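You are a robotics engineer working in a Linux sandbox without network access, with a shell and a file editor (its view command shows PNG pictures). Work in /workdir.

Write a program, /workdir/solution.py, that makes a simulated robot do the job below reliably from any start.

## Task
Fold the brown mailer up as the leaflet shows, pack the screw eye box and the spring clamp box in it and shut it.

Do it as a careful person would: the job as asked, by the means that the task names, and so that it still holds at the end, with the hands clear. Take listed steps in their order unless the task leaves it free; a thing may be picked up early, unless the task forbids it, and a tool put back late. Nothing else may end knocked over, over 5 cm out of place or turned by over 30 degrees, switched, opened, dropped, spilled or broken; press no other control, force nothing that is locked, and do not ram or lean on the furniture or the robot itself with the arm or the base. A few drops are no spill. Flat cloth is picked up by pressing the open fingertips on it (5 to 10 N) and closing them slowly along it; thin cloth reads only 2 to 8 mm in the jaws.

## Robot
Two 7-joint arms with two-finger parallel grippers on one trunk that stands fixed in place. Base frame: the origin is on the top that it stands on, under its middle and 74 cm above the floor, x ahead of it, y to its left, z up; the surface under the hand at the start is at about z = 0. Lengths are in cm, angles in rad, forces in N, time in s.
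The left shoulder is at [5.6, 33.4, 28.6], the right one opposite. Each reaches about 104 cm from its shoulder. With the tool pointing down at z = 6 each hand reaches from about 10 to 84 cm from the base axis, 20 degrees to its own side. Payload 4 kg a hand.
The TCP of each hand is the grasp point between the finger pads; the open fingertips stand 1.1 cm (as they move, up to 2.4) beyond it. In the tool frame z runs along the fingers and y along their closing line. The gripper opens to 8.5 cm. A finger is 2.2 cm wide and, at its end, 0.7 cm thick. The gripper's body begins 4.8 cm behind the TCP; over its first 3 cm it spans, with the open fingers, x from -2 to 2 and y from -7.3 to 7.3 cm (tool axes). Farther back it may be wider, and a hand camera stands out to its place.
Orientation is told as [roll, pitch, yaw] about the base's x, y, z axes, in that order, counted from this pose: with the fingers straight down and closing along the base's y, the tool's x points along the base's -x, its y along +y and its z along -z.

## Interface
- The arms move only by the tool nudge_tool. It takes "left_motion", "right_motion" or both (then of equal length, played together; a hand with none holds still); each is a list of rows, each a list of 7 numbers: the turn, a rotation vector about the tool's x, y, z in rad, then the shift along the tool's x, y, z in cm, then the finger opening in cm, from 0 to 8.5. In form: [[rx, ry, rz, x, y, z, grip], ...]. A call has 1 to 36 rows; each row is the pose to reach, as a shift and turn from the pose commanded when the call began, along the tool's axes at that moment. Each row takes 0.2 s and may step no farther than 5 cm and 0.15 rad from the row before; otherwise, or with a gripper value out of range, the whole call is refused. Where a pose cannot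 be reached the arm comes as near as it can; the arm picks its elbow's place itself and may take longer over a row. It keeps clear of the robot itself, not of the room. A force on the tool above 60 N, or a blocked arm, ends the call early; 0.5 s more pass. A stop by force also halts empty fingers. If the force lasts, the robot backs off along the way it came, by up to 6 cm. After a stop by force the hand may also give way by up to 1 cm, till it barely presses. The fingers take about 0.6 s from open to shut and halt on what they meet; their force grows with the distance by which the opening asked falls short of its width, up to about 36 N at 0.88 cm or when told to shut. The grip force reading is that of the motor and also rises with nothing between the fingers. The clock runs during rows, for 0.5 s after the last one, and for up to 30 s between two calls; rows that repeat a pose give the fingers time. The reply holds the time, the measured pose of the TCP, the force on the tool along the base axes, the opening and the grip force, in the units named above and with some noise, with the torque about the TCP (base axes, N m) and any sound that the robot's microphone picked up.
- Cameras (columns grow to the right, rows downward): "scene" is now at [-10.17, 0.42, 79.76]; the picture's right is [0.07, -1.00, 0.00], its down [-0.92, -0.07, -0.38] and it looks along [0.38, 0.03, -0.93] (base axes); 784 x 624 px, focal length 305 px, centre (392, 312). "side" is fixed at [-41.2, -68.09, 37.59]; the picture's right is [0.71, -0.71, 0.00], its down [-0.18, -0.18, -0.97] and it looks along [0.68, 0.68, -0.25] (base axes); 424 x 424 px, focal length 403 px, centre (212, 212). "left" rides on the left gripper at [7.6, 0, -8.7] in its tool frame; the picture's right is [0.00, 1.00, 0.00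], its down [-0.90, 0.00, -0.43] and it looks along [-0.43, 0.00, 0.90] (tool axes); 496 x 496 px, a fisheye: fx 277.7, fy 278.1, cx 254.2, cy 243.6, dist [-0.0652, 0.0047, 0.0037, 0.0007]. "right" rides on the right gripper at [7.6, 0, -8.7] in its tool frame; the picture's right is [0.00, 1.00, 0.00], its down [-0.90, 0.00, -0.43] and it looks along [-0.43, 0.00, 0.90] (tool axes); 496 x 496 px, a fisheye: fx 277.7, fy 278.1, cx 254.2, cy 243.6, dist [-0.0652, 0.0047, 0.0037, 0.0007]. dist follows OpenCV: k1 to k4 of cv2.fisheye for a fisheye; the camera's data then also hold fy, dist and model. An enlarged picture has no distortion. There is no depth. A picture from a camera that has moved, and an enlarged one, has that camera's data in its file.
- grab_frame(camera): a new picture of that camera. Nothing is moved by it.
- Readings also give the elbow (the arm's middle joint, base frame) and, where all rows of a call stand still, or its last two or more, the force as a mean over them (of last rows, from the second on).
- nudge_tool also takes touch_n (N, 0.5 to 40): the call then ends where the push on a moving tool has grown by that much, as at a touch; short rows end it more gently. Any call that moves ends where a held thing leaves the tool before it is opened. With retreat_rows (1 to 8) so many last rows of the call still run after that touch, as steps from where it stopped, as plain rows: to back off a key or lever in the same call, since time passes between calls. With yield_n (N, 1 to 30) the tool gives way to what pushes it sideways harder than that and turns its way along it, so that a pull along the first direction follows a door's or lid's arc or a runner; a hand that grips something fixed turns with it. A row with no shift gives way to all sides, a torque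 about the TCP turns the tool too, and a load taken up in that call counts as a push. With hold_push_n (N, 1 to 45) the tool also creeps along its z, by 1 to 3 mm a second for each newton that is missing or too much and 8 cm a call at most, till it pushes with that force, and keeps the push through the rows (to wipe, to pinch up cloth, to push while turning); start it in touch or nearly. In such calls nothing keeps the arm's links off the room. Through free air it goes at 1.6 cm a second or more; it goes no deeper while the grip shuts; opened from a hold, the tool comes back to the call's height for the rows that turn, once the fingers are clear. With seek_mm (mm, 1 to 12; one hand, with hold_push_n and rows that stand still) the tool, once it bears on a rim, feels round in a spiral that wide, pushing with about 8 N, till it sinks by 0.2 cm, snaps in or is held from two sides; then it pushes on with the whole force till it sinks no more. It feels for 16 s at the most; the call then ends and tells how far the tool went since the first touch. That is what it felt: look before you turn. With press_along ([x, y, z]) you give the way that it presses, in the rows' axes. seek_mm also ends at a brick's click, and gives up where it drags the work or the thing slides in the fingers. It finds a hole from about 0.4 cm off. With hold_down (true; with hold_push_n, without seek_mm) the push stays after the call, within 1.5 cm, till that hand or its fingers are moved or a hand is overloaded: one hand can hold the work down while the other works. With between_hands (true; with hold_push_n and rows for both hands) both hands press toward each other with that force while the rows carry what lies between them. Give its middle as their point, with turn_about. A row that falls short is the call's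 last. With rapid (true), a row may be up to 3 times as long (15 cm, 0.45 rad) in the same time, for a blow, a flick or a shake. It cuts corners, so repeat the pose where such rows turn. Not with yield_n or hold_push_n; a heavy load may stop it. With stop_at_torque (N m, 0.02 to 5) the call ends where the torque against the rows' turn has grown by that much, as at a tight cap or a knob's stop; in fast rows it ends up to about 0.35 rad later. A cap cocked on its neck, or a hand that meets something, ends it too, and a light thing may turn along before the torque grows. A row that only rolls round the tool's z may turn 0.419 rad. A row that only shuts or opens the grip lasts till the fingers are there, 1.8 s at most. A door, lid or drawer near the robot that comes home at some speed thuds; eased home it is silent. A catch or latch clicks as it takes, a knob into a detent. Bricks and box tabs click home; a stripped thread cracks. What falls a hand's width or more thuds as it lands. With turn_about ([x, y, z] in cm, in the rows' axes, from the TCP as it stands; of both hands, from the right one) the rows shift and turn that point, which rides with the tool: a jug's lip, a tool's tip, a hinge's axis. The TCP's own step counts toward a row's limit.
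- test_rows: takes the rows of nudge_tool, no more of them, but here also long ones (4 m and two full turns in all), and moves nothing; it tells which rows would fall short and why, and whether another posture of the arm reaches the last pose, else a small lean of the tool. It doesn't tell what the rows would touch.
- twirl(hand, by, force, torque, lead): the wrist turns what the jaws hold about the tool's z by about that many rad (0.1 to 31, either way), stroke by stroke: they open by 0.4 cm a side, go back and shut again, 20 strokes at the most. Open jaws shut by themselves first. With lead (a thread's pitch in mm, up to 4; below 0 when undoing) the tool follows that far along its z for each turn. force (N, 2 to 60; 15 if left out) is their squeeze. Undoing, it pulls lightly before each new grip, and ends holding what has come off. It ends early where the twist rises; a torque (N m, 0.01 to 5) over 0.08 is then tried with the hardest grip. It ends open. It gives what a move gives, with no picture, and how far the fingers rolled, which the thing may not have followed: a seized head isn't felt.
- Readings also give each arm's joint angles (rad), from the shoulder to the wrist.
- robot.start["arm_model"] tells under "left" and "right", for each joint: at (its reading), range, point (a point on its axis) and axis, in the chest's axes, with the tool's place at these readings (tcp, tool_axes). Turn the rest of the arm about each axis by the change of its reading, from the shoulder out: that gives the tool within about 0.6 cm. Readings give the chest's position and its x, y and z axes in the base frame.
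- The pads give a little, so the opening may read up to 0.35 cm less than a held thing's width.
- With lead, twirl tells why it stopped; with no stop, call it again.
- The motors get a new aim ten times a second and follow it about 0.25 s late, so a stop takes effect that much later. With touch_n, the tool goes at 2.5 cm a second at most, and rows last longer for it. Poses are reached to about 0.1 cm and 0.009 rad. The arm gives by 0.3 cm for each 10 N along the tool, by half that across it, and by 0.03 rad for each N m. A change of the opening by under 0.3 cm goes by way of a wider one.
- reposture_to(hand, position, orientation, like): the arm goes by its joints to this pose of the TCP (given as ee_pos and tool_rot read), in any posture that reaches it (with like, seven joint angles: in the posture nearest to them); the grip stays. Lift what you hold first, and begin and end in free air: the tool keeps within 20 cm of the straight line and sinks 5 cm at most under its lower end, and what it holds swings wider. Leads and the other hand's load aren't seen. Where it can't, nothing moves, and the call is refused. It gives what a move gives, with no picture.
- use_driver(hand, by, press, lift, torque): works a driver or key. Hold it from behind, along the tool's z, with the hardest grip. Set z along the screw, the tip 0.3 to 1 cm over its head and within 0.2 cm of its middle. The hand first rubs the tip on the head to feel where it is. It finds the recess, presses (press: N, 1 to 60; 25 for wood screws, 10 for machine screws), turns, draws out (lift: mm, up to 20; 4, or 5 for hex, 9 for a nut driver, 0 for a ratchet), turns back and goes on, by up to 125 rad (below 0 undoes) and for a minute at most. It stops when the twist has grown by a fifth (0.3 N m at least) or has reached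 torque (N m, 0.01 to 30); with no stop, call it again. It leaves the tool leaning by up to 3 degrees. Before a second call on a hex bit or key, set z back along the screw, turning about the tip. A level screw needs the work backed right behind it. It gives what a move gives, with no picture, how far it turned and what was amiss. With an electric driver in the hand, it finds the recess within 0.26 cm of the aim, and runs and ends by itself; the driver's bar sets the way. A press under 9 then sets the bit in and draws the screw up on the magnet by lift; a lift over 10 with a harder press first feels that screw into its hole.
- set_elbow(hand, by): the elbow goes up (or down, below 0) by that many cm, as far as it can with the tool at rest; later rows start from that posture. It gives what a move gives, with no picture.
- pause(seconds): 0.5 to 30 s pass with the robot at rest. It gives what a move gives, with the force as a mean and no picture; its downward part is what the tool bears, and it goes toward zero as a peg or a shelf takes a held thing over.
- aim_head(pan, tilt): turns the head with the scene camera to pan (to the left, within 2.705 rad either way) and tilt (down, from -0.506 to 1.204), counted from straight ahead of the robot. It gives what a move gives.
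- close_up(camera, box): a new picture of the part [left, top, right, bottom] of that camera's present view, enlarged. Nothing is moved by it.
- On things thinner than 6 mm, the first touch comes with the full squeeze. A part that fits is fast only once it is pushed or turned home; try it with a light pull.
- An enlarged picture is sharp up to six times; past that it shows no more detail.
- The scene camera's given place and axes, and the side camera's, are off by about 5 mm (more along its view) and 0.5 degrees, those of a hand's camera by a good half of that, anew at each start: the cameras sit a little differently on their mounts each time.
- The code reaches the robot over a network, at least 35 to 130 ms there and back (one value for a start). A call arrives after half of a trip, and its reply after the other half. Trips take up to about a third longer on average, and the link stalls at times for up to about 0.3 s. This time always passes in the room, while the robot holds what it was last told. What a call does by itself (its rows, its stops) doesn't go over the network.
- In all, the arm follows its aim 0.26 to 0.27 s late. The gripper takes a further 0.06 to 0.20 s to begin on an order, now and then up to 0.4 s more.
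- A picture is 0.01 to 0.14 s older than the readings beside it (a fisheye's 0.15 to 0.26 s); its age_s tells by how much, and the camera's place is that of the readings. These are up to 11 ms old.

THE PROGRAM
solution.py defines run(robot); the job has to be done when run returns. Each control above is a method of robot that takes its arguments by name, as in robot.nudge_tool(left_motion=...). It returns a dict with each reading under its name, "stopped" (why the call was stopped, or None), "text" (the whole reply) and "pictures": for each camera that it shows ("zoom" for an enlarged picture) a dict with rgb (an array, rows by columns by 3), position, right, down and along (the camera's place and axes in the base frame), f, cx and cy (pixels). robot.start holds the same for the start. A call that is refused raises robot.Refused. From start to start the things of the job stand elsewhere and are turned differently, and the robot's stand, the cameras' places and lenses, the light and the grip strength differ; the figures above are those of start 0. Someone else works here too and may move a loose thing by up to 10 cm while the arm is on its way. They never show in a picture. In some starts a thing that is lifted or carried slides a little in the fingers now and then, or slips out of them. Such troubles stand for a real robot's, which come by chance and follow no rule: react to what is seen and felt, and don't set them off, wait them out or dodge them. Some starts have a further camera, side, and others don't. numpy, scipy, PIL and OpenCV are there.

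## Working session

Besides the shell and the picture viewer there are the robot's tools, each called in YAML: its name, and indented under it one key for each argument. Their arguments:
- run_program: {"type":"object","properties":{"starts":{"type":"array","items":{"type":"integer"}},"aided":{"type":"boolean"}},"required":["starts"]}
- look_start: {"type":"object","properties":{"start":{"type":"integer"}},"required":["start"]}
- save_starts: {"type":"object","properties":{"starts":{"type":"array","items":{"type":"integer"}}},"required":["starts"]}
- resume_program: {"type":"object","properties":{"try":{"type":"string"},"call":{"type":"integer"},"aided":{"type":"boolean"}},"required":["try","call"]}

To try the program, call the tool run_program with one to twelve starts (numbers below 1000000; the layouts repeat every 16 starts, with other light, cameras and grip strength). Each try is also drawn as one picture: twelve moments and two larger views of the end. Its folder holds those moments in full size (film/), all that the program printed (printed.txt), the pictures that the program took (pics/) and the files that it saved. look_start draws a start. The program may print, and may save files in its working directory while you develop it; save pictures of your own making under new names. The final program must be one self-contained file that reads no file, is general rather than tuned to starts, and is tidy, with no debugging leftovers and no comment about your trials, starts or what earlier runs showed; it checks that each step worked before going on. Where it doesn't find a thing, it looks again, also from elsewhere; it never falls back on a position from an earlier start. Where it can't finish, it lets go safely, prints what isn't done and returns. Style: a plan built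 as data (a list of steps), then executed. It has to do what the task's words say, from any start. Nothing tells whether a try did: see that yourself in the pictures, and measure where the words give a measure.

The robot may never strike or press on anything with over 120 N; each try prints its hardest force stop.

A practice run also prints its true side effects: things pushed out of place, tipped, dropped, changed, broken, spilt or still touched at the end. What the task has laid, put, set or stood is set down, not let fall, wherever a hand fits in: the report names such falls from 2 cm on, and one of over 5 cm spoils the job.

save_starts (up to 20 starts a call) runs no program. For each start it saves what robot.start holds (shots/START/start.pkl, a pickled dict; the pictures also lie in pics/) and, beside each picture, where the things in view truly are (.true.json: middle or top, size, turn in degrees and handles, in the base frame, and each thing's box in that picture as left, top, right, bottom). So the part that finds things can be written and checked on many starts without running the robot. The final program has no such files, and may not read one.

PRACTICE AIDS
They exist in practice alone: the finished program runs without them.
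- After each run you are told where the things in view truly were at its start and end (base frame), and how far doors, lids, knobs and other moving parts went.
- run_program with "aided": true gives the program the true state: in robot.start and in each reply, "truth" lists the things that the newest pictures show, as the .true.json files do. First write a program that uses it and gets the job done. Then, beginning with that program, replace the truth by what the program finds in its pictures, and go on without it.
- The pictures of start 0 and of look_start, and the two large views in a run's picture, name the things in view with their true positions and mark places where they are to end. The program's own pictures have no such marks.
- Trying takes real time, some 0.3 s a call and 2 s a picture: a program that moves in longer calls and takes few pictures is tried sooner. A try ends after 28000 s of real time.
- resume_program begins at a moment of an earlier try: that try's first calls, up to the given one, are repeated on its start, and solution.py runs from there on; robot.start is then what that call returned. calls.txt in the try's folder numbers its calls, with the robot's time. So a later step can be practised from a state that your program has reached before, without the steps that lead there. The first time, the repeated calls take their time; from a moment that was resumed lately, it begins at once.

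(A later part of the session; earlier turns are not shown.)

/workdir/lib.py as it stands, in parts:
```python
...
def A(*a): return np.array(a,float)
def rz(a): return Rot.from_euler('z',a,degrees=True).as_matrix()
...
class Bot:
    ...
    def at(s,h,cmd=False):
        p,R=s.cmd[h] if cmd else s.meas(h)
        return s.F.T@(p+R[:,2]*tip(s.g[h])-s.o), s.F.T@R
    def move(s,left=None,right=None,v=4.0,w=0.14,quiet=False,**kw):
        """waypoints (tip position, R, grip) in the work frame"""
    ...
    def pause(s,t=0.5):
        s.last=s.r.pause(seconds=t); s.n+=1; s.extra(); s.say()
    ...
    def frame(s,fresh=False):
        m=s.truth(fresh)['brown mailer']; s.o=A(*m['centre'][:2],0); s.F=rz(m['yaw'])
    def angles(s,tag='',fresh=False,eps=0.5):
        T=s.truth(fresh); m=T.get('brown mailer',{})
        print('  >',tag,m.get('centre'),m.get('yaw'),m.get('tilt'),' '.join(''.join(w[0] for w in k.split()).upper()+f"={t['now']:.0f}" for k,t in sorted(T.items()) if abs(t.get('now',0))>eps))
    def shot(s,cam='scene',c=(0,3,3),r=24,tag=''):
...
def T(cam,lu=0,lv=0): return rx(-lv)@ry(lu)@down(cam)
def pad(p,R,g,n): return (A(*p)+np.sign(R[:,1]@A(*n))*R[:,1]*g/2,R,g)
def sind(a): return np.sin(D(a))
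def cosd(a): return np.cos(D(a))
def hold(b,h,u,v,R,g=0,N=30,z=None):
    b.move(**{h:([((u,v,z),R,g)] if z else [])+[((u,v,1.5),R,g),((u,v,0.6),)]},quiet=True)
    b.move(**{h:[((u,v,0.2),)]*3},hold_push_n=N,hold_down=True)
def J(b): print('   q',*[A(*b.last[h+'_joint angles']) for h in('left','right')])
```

```bash
cd /workdir; ls; cat lib.py; cat mk; cat last; ls runs
```

```text
__pycache__
e1.py
last
lib.py
mk
pics
rect0.py
runs
shots
solution.py
start0
tops.py
v
import numpy as np, cv2, json
from scipy.spatial.transform import Rotation as Rot
np.set_printoptions(precision=2,suppress=True,linewidth=200)
R0=np.diag([-1.,1,-1]); D=np.radians
def A(*a): return np.array(a,float)
def rz(a): return Rot.from_euler('z',a,degrees=True).as_matrix()
def ry(a): return Rot.from_euler('y',a,degrees=True).as_matrix()
def rx(a): return Rot.from_euler('x',a,degrees=True).as_matrix()
def tip(g): return 1.1+np.sqrt(5.75**2-(g/2-0.57)**2)-4.42
def down(cam): return rz(cam+180)@R0   # camera toward heading cam
class Bot:
    def __init__(s,robot):
        s.r=robot; s.last=robot.start; s.cmd={}; s.g={}
        s.o=A(0,0,0); s.F=np.eye(3); s.n=0; s.shots=[]
        for h in('left','right'):
            s.sync(h); s.g[h]=float(np.clip(s.last[h+'_grip_width'],0,8.5))
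            if s.last[h+'_gripper_force']>8 or s.g[h]<0.15: s.g[h]=0.
    def meas(s,h):
        return A(*s.last[h+'_ee_pos']),Rot.from_euler('xyz',s.last[h+'_tool_rot']).as_matrix()@R0
    def sync(s,h): s.cmd[h]=s.meas(h)
    def force(s,h): return s.F.T@A(*s.last[h+'_ft_force'])
    def at(s,h,cmd=False):
        p,R=s.cmd[h] if cmd else s.meas(h)
        return s.F.T@(p+R[:,2]*tip(s.g[h])-s.o), s.F.T@R
    def move(s,left=None,right=None,v=4.0,w=0.14,quiet=False,**kw):
        """waypoints (tip position, R, grip) in the work frame"""
        W={h:x for h,x in(('left',left),('right',right)) if x is not None}
        W={h:([x] if isinstance(x,tuple) else list(x)) for h,x in W.items()}
        n=max(len(x) for x in W.values())
        cur={h:(*s.at(h,True),s.g[h]) for h in W}; rows={h:[] for h in W}
        for i in range(n):
            nx={}
            for h in W:
                q=W[h][min(i,len(W[h])-1)]; q=tuple(q)+(None,)*(3-len(q))
                nx[h]=tuple(c if a is None else (np.array(a,float)) for a,c in zip(q,cur[h]))
            rv={h:Rot.from_matrix(cur[h][1].T@nx[h][1]).as_rotvec() for h in W}
            k=max(max(int(np.ceil(np.linalg.norm(nx[h][0]-cur[h][0])/v-1e-6)),int(np.ceil(np.linalg.norm(rv[h])/w)),int(np.ceil(abs(nx[h][2]-cur[h][2])/3)),1) for h in W)
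            for j in range(1,k+1):
                t=j/k
                for h in W:
                    g=float(cur[h][2]*(1-t)+nx[h][2]*t); R=s.F@cur[h][1]@Rot.from_rotvec(rv[h]*t).as_matrix()
                    rows[h].append((s.o+s.F@(cur[h][0]*(1-t)+nx[h][0]*t)-R[:,2]*tip(g),R,g))
            cur=nx
        N=len(next(iter(rows.values())))
        for a in range(0,N,36):
            arg={}
            for h in W:
                p0,Q=s.cmd[h]
                arg[h+'_motion']=[[*map(float,Rot.from_matrix(Q.T@R).as_rotvec()),*map(float,Q.T@(p-p0)),float(np.clip(g,0,8.5))] for p,R,g in rows[h][a:a+36]]
            s.last=s.r.nudge_tool(**arg,**kw); s.n+=1
            old=dict(s.cmd)
            for h in W:
                p,R,g=rows[h][a:a+36][-1]; s.cmd[h]=(p,R); s.g[h]=g
            s.extra()
            if "on the row's line" in s.last['text']:
                for h in W:
                    P=[old[h]]+[r[:2] for r in rows[h][a:a+36]]; m=s.meas(h)[0]
                    C=[(P[i][0]*(1-t)+P[i+1][0]*t,P[i][1]@Rot.from_rotvec(Rot.from_matrix(P[i][1].T@P[i+1][1]).as_rotvec()*t).as_matrix()) for i in range(len(P)-1) for t in np.linspace(0,1,11)]
                    s.cmd[h]=min(C,key=lambda c:np.linalg.norm(c[0]-m))
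            elif s.last['stopped'] or 'out of reach' in s.last['text'] or 'hold_push_n' in kw or 'yield_n' in kw:
                for h in W: s.sync(h)
            if s.last['stopped']: break
        if not quiet: s.say(*W)
        return s.last['stopped']
    def extra(s):
        for l in s.last['text'].split('\n'):
            if not l.startswith(('clock','left_','right_','chest','head pan','left joints','right joints','stops so far')): print('   !',l[:230])
    def say(s,*hs):
        print(f"#{s.n} t={s.last['clock']}",*[f"{h[0].upper()} {s.at(h)[0]} e{s.at(h)[0]-s.at(h,True)[0]} F{s.force(h).round(1)} g{s.last[h+'_grip_width']}" for h in hs or('left','right')])
    def pause(s,t=0.5):
        s.last=s.r.pause(seconds=t); s.n+=1; s.extra(); s.say()
    def truth(s,fresh=False):
        if fresh: s.T=s.r.grab_frame(camera='scene')['truth']; s.n+=1
        else: s.T=s.last['truth']
        return {t['name'].replace('brown mailer ',''):t for t in s.T}
    def frame(s,fresh=False):
        m=s.truth(fresh)['brown mailer']; s.o=A(*m['centre'][:2],0); s.F=rz(m['yaw'])
    def angles(s,tag='',fresh=False,eps=0.5):
        T=s.truth(fresh); m=T.get('brown mailer',{})
        print('  >',tag,m.get('centre'),m.get('yaw'),m.get('tilt'),' '.join(''.join(w[0] for w in k.split()).upper()+f"={t['now']:.0f}" for k,t in sorted(T.items()) if abs(t.get('now',0))>eps))
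    def shot(s,cam='scene',c=(0,3,3),r=24,tag=''):
        k=s.r.start['pictures'].get(cam) or s.__dict__.get('k'+cam)
        if k is None:
            k=s.__dict__['k'+cam]=s.r.grab_frame(camera=cam)['pictures'][cam]; s.n+=1
        if cam in('left','right'): im=s.r.grab_frame(camera=cam)['pictures'][cam]['rgb']
        else:
            P=s.o+s.F@A(*c)-k['position']; z=P@k['along']; x=P@k['right']/z*k['f']+k['cx']; y=P@k['down']/z*k['f']+k['cy']; d=r/z*k['f']
            H,Wd=k['rgb'].shape[:2]
            im=s.r.close_up(camera=cam,box=[int(max(0,x-d)),int(max(0,y-d*H/Wd)),int(min(Wd,x+d)),int(min(H,y+d*H/Wd))])['pictures']['zoom']['rgb']
        s.n+=1
        im=cv2.resize(np.ascontiguousarray(im[...,::-1]),(int(400*im.shape[1]/im.shape[0]),400),interpolation=cv2.INTER_AREA)
        o=np.zeros((400,500,3),'u1'); o[:,:min(500,im.shape[1])]=im[:,:500]
        cv2.putText(o,f'{s.n} {tag}',(3,18),0,0.6,(0,255,255),2); s.shots.append(o)
        L=s.shots+[o*0]*(-len(s.shots)%3)
        cv2.imwrite('sheet.jpg',np.vstack([np.hstack(L[i:i+3]) for i in range(0,len(L),3)]))

def fing(p,R,g,side,off=0.):
    """waypoint that puts the inner tip edge of the finger on tool side +-y at p"""
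    return (A(*p)-R[:,1]*side*(g/2+off),R,g)
def T(cam,lu=0,lv=0): return rx(-lv)@ry(lu)@down(cam)
def pad(p,R,g,n): return (A(*p)+np.sign(R[:,1]@A(*n))*R[:,1]*g/2,R,g)
def sind(a): return np.sin(D(a))
def cosd(a): return np.cos(D(a))
def hold(b,h,u,v,R,g=0,N=30,z=None):
    b.move(**{h:([((u,v,z),R,g)] if z else [])+[((u,v,1.5),R,g),((u,v,0.6),)]},quiet=True)
    b.move(**{h:[((u,v,0.2),)]*3},hold_push_n=N,hold_down=True)
def J(b): print('   q',*[A(*b.last[h+'_joint angles']) for h in('left','right')])
#!/bin/bash
cat lib.py "$@" > solution.py; python3 -m py_compile solution.py
#!/bin/bash
d=$(ls -d runs/* | sort -V | tail -1); echo $d; cat $d/printed.txt | cut -c1-260; cp $d/sheet.jpg v/sheet.jpg 2>/dev/null
002_start0
003_start2
004_start2
005_start2
006_start2
007_start2
008_start2
009_start2
010_start2
011_start2
012_start2
013_start2
014_start2
```

```bash
cd /workdir; cat e1.py; ls start0/pics; cat shots/2/*.true.json 2>/dev/null | head -150; ls shots/2 shots/2/pics
```

```text
def run(robot):
    b=Bot(robot); b.frame(); g=3.5
    def fw(a,r,dz,u=2.8,al=6): return pad((u,-5.4-r*cosd(a)-0.15*sind(a),dz+r*sind(a)),T(0,0,-al),g,(0,1,0))
    def free(tag):
        b.move(left=[fw(a,4.3,0.3,6,15) for a in (100,80,60,40,25)],v=2,quiet=True); b.angles(tag)
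    def fold(): b.move(left=[fw(a,4.3,0.3,6,15) for a in (40,60,80,100,112,122)],v=2); b.angles('in')
    b.move(left=fw(25,4.3,0.3,6,15),quiet=True); b.angles('rest')
    for i in range(2): fold(); free('again')
    fold()
    for t in(2,4,8): b.pause(t)
    free('after 14 s'); b.pause(5); b.angles()
000_left.json
000_left.png
000_right.json
000_right.png
000_scene.json
000_scene.png
000_side.json
000_side.png
shots/2:
pics
start.pkl

shots/2/pics:
000_left.json
000_left.png
000_left.true.json
000_right.json
000_right.png
000_right.true.json
000_scene.json
000_scene.png
000_scene.true.json
000_side.json
000_side.png
000_side.true.json
```

View /workdir/start0/pics/000_scene.png

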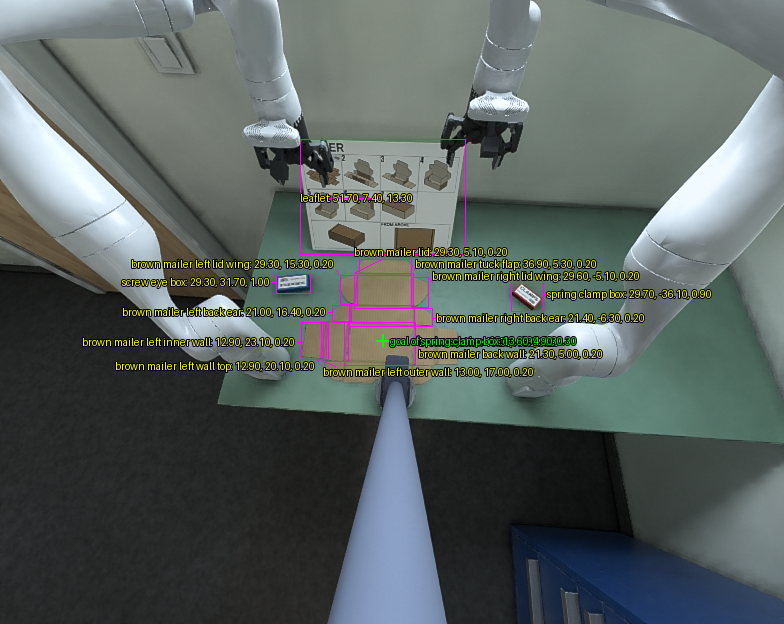

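View /workdir/v/tops.png

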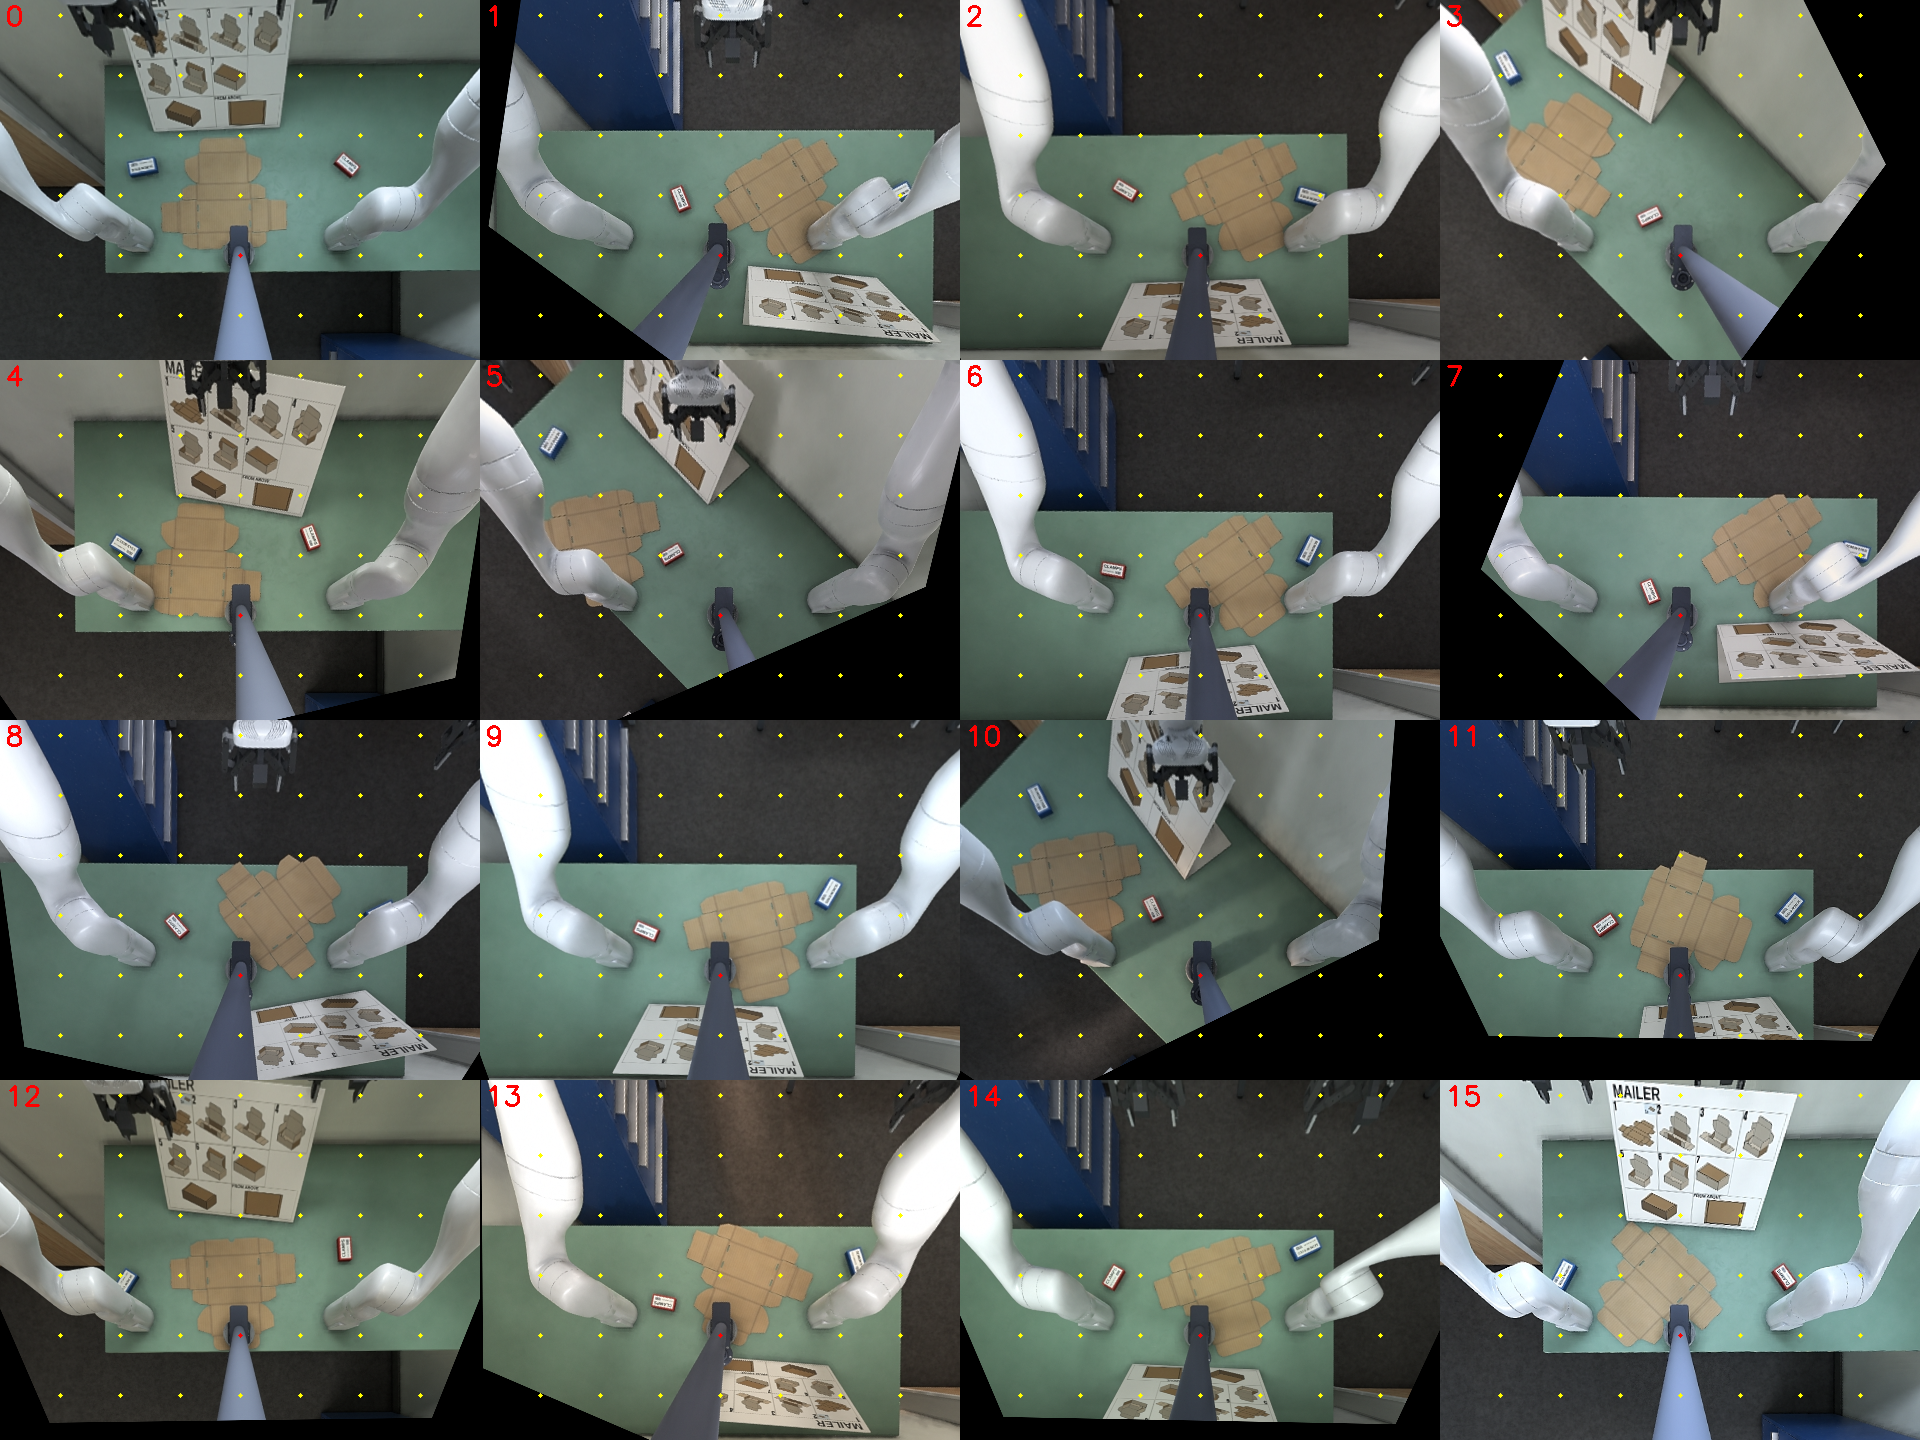

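```bash
cd /workdir; ls v pics; python3 -c "
import json
for t in json.load(open('shots/2/pics/000_scene.true.json')) if isinstance(json.load(open('shots/2/pics/000_scene.true.json')),list) else json.load(open('shots/2/pics/000_scene.true.json')).items(): print(t)
" | cut -c1-400; ls runs/002_start0 runs/002_start0/pics
```

```text
pics:

v:
grip.png
m0.png
m1.png
rect.png
sheet.jpg
sides.png
tops.png
('time_s', 0.0)
('things', [{'name': 'brown mailer', 'centre': [24.8, -12.2, 0.2], 'size': [18.6, 10.8, 0.3], 'yaw': 114.0, 'tilt': 0, 'foot_top_z': [0.0, 0.3], 'box': [389, 282, 466, 342]}, {'name': 'screw eye box', 'centre': [19.1, -37.0, 1.0], 'size': [9.2, 4.6, 2.0], 'yaw': 74.0, 'tilt': 0, 'foot_top_z': [0.0, 2.0], 'box': [502, 312, 540, 336]}, {'name': 'brown mailer inside', 'top': [24.4, -12.4, 0.3], 'size
runs/002_start0:
calls.txt
film
film.png
pics
printed.txt
solution.py

runs/002_start0/pics:
000_left.json
000_left.png
000_right.json
000_right.png
000_scene.json
000_scene.png
000_side.json
000_side.png
002_zoom.json
002_zoom.png
003_zoom.json
003_zoom.png
004_zoom.json
004_zoom.png
005_zoom.json
005_zoom.png
```

View /workdir/runs/002_start0/pics/002_zoom.png

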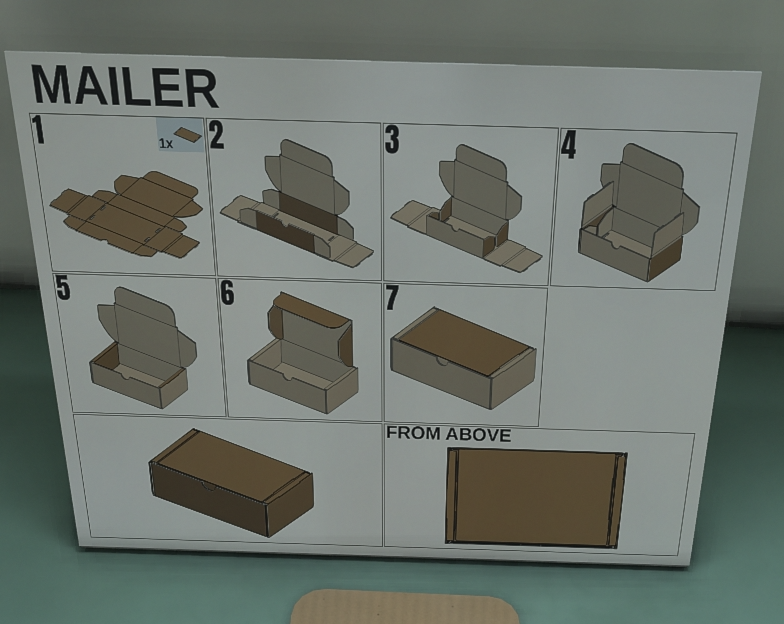

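View /workdir/v/grip.png

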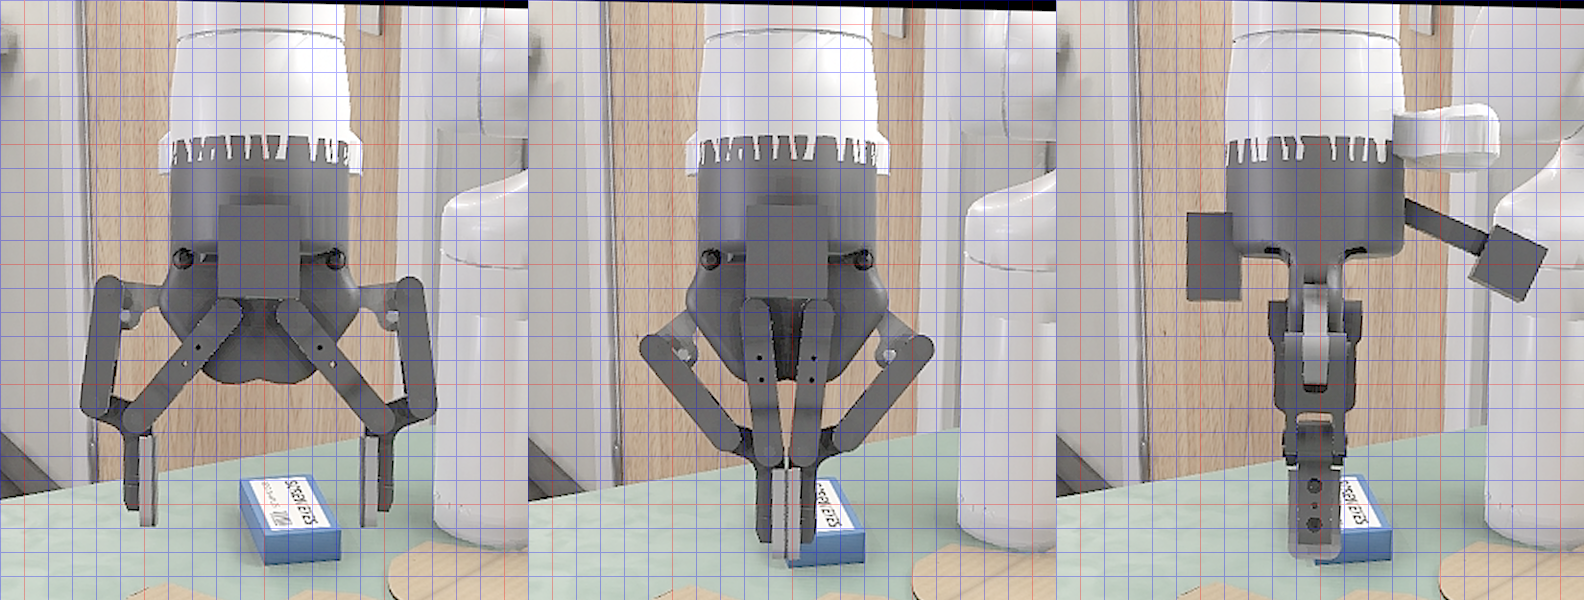

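```bash
cd /workdir; cat > e1.py <<'E'
import time
def run(robot):
    b=Bot(robot); b.frame(); g=3.5
    def fw(a,r,dz,u=2.8,al=6): return pad((u,-5.4-r*cosd(a)-0.15*sind(a),dz+r*sind(a)),T(0,0,-al),g,(0,1,0))
    def free(tag):
        b.move(left=[fw(a,4.3,0.3,6,15) for a in (100,80,60,50)],v=2,quiet=True); b.angles(tag)
    def fold(): b.move(left=[fw(a,4.3,0.3,6,15) for a in (60,80,100,112,122)],v=2); b.angles('in')
    fold()
    t0=time.time()
    b.pause(30); b.angles(); print(time.time()-t0)
    free('after 30 s'); fold(); b.pause(30); free('after 60 s'); b.pause(10); b.angles()
    for h in ('left',):
        print([np.round(j['range'],2) for j in robot.start.get('arm_model',{}).get(h,{}).get('joints',[])])
E
./mk e1.py; python3 -c "
import pickle
s=pickle.load(open('shots/2/start.pkl','rb')); print(s['arm_model']['left']); print(s['text'][:1500])"
```

```text
{'at': [0.56496, 0.75276, -0.18082, 0.70686, 0.12392, 1.68896, 2.45847], 'range': [[-3.05433, 3.05433], [-2.19911, 2.19911], [-3.05433, 3.05433], [0.03491, 2.53073], [-3.05433, 3.05433], [-2.04204, 2.04204], [-3.05433, 3.05433]], 'point': [[6.0, 33.0, -12.83], [6.29, 33.45, 0.0], [18.78, 26.29, 15.36], [30.52, 18.11, 30.79], [46.16, 4.56, 33.33], [54.31, -2.09, 34.59], [54.3, -2.11, 17.84]], 'axis': [[0.0, 0.0, -1.0], [0.5354, 0.8446, 0.0], [0.5774, -0.366, 0.7299], [0.6376, 0.7605, -0.123], [0.7703, -0.6267, 0.1182], [0.6311, 0.7757, -0.0002], [0.0002, -0.0004, -1.0]], 'slides': [False, False, False, False, False, False, False], 'tcp': [54.31, -2.12, 3.64], 'tool_axes': [[-1.0, -0.0001, -0.0002], [-0.0001, 1.0, -0.0004], [0.0002, -0.0004, -1.0]]}
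clock: 0.0
left_ee_pos: [54.32, -2.12, 32.2]
left_tool_rot: [0.0, 0.0, 0.0]
left_ft_force: [0.0, 0.3, -1.0]
left_torque: [-0.02, 0.0, 0.0]
left_grip_width: 8.53
left_gripper_force: 0.1
left_joint angles: [0.565, 0.752, -0.182, 0.707, 0.124, 1.689, 2.459]
left_elbow: [30.51, 17.8, 59.5]
right_ee_pos: [53.87, -50.61, 26.1]
right_tool_rot: [0.0, 0.0, 0.0]
right_ft_force: [-0.3, 0.6, 0.1]
right_torque: [0.02, -0.02, 0.03]
right_grip_width: 8.52
right_gripper_force: 0.0
right_joint angles: [0.108, 0.595, 0.819, 1.342, -0.429, 1.384, -2.44]
right_elbow: [29.81, -31.3, 63.19]
chest position: [0.01, 0.01, 28.58]
chest axes: [[1.0, -0.0002, 0.0], [0.0002, 1.0, 0.0], [0.0, 0.0, 1.0]]
head pan, tilt: [-0.031, 1.166]
```

resume_program:
  try: "014_start2"
  call: 28
  aided: true

```text
start 2: the program ran to its end; ended at 143 s after 7 calls; force stops 0; side effects: parcel is still touched; picture: runs/015_start2/film.png
truly, at the start (base frame, cm): brown mailer middle [24.8, -12.2, 0.2], turned 114.0 degrees; screw eye box middle [19.1, -37.0, 1.0], turned 74.0 degrees; brown mailer inside top [24.4, -12.4, 0.3], turned 114.0 degrees; spring clamp box middle [21.8, 23.3, 0.9], turned 58.0 degrees; brown mailer front wall middle [32.2, -8.9, 0.2], turned to 0.0 degrees (shut 90.0, open 0.0); brown mailer left inner wall middle [32.2, -28.8, 0.2], turned to 0.0 degrees (shut 90.0, open 0.0); brown mailer left front ear middle [36.7, -19.3, 0.2], turned to -0.0 degrees (shut 90.0, open 0.0); brown mailer right front ear middle [27.4, 1.4, 0.2], turned to -0.0 degrees (shut 90.0, open 0.0); brown mailer left wall top middle [31.0, -26.1, 0.2], turned to 0.0 degrees (shut 90.0, open 0.0); brown mailer left outer wall middle [29.7, -23.2, 0.2], turned to -0.0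 degrees (shut 90.0, open 0.0)
truly, at the end (base frame, cm): brown mailer middle [24.5, -12.2, 0.2], turned 115.0 degrees; screw eye box middle [19.1, -37.0, 1.0], turned 74.0 degrees; brown mailer inside top [24.2, -12.4, 0.3], turned 115.0 degrees; spring clamp box middle [21.8, 23.3, 0.9], turned 58.0 degrees; brown mailer left outer wall middle [29.7, -23.1, 0.2], turned to 0.1 degrees (shut 90.0, open 0.0); brown mailer right front ear middle [25.4, 0.8, 2.6], turned to 0.0 degrees (shut 90.0, open 0.0); brown mailer front wall middle [30.3, -9.4, 2.7], turned to 67.7 degrees (shut 90.0, open 0.0); brown mailer left back ear middle [22.2, -25.9, 0.2], turned to 0.1 degrees (shut 90.0, open 0.0); brown mailer left front ear middle [35.2, -19.7, 2.6], turned to 0.0 degrees (shut 90.0, open 0.0); brown mailer left wall top middle [31.1, -25.9, 0.2], turned to -0.0 degrees (shut 90.0, open 0.0); brown mailer back wall middle [17.2, -15.7, 0.2], turned to 0.0 degrees (shut 90.0, open 0.0); brown mailer right outer wall middle [19.3, -1.3, 0.2], turned to 0.0 degrees (shut 90.0, open 0.0); brown mailer left inner wall middle [32.4, -28.6, 0.2], turned to -0.0 degrees (shut 90.0, open 0.0); brown mailer right wall top middle [18.0, 1.5, 0.2], turned to -0.0 degrees (shut 90.0, open 0.0); brown mailer right inner wall middle [16.7, 4.3, 0.2], turned to -0.0 degrees (shut 90.0, open 0.0); brown mailer left lid wing middle [14.3, -28.4, 0.2], turned to 0.0 degrees (shut 90.0, open 0.0)
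truly, parts that move: brown mailer front wall turns from 90 (shut) to 0 (open) degrees: 0 at the start, 0 to 115.8 on the way, 67.7 at the end; brown mailer left inner wall turns from 90 (shut) to 0 (open) degrees: 0 at the start, 0 to 0 on the way, -0 at the end; brown mailer left front ear turns from 90 (shut) to 0 (open) degrees: -0 at the start, -0 to -0 on the way, 0 at the end; brown mailer right front ear turns from 90 (shut) to 0 (open) degrees: -0 at the start, -0 to -0 on the way, 0 at the end; brown mailer left wall top turns from 90 (shut) to 0 (open) degrees: 0 at the start, 0 to 0 on the way, -0 at the end; brown mailer left outer wall turns from 90 (shut) to 0 (open) degrees: -0 at the start, -0 to 0.1 on the way, 0.1 at the end; brown mailer left back ear turns from 90 (shut) to 0 (open) degrees: 0.1 at the start, 0.1 to 0.1 on the way, 0.1 at the end; brown mailer back wall turns from 90 (shut) to 0 (open) degrees: 0 at the start, 0 to 0.1 on the way, 0 at the end
#1 t=66.7 L [ 5.76 -1.75  4.55] e[-0.24 -0.19  0.16] F[ 0.2 -4.2  3. ] g3.65
  > in [24.6, -12.2, 0.2] 115.0 0 FW=115
#2 t=97.3 L [ 5.77 -1.68  4.54] e[-0.23 -0.13  0.14] F[-0.7 -3.6  4.4] g3.6 R [-6.07  1.31  0.22] e[0.02 0.07 0.  ] F[-1.3  2.  36.3] g2.11
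  >  [24.5, -12.2, 0.2] 115.0 0 FW=116
31.39799737930298
  > after 30 s [24.5, -12.2, 0.2] 115.0 0 FW=68
#4 t=100.4 L [ 5.95 -1.74  4.49] e[-0.05 -0.18  0.09] F[ 0.8 -2.9  3.9] g3.6
  > in [24.5, -12.2, 0.2] 115.0 0 FW=115
#5 t=131.0 L [ 5.96 -1.7   4.46] e[-0.04 -0.14  0.06] F[ 0.7 -3.   5.2] g3.6 R [-6.06  1.31  0.22] e[0.04 0.07 0.  ] F[-0.9  3.6 36.2] g2.11
  > after 60 s [24.5, -12.2, 0.2] 115.0 0 FW=68
#7 t=143.1 L [ 5.95 -6.73  3.9 ] e[-0.05 -0.14 -0.15] F[-0.9  0.7  0.4] g3.54 R [-6.08  1.25  0.21] e[ 0.02  0.01 -0.01] F[-1.2  2.7 35.2] g2.19
  >  [24.5, -12.2, 0.2] 115.0 0 FW=68
[]
```

```bash
cd /workdir
cat >> lib.py <<'E'
def carry(b,h,x,y,yaw,dz=0,**kw):
    p,R=b.at(h,True); y0=np.degrees(np.arctan2(b.F[1,0],b.F[0,0])); d=b.F.T@(A(x,y,0)-b.o); a=(yaw-y0+180)%360-180
    b.move(**{h:[(d*t+rz(a*t)@p+A(0,0,dz*(t<1)),rz(a*t)@R) for t in np.linspace(0,1,2+int(abs(a)/7))]},**kw)
    b.o=A(x,y,0); b.F=rz(yaw)
E
cat > e1.py <<'E'
def run(robot):
    b=Bot(robot); b.frame(); g=3.5
    b.move(left=[((6,-6.2,3.5),T(0,0,-15),3.5),((6,-6.1,2.2),T(0,0,-20),2),((6,-6.1,2.2),T(0,0,-20),0)]); b.angles()
    b.move(right=[((-6,1.3,3),None,0),((-8,3,22),),((-20,0,22),)]); J(b)
    carry(b,'left',28,-2,135,v=3); b.angles()
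    carry(b,'left',24,8,180,v=3); b.angles(); J(b)
    b.move(left=[(None,None,3),((6,-8,10),)]); b.angles(); b.frame()
    hold(b,'left',0,-1.5,T(-90,0,-22),0,30,z=12); J(b)
    b.frame(); b.angles()
    b.move(right=[((-10.5,20,20),T(160,0,0),g)]); J(b)
    b.shot()
E
./mk e1.py
```

```text
(no output)
```

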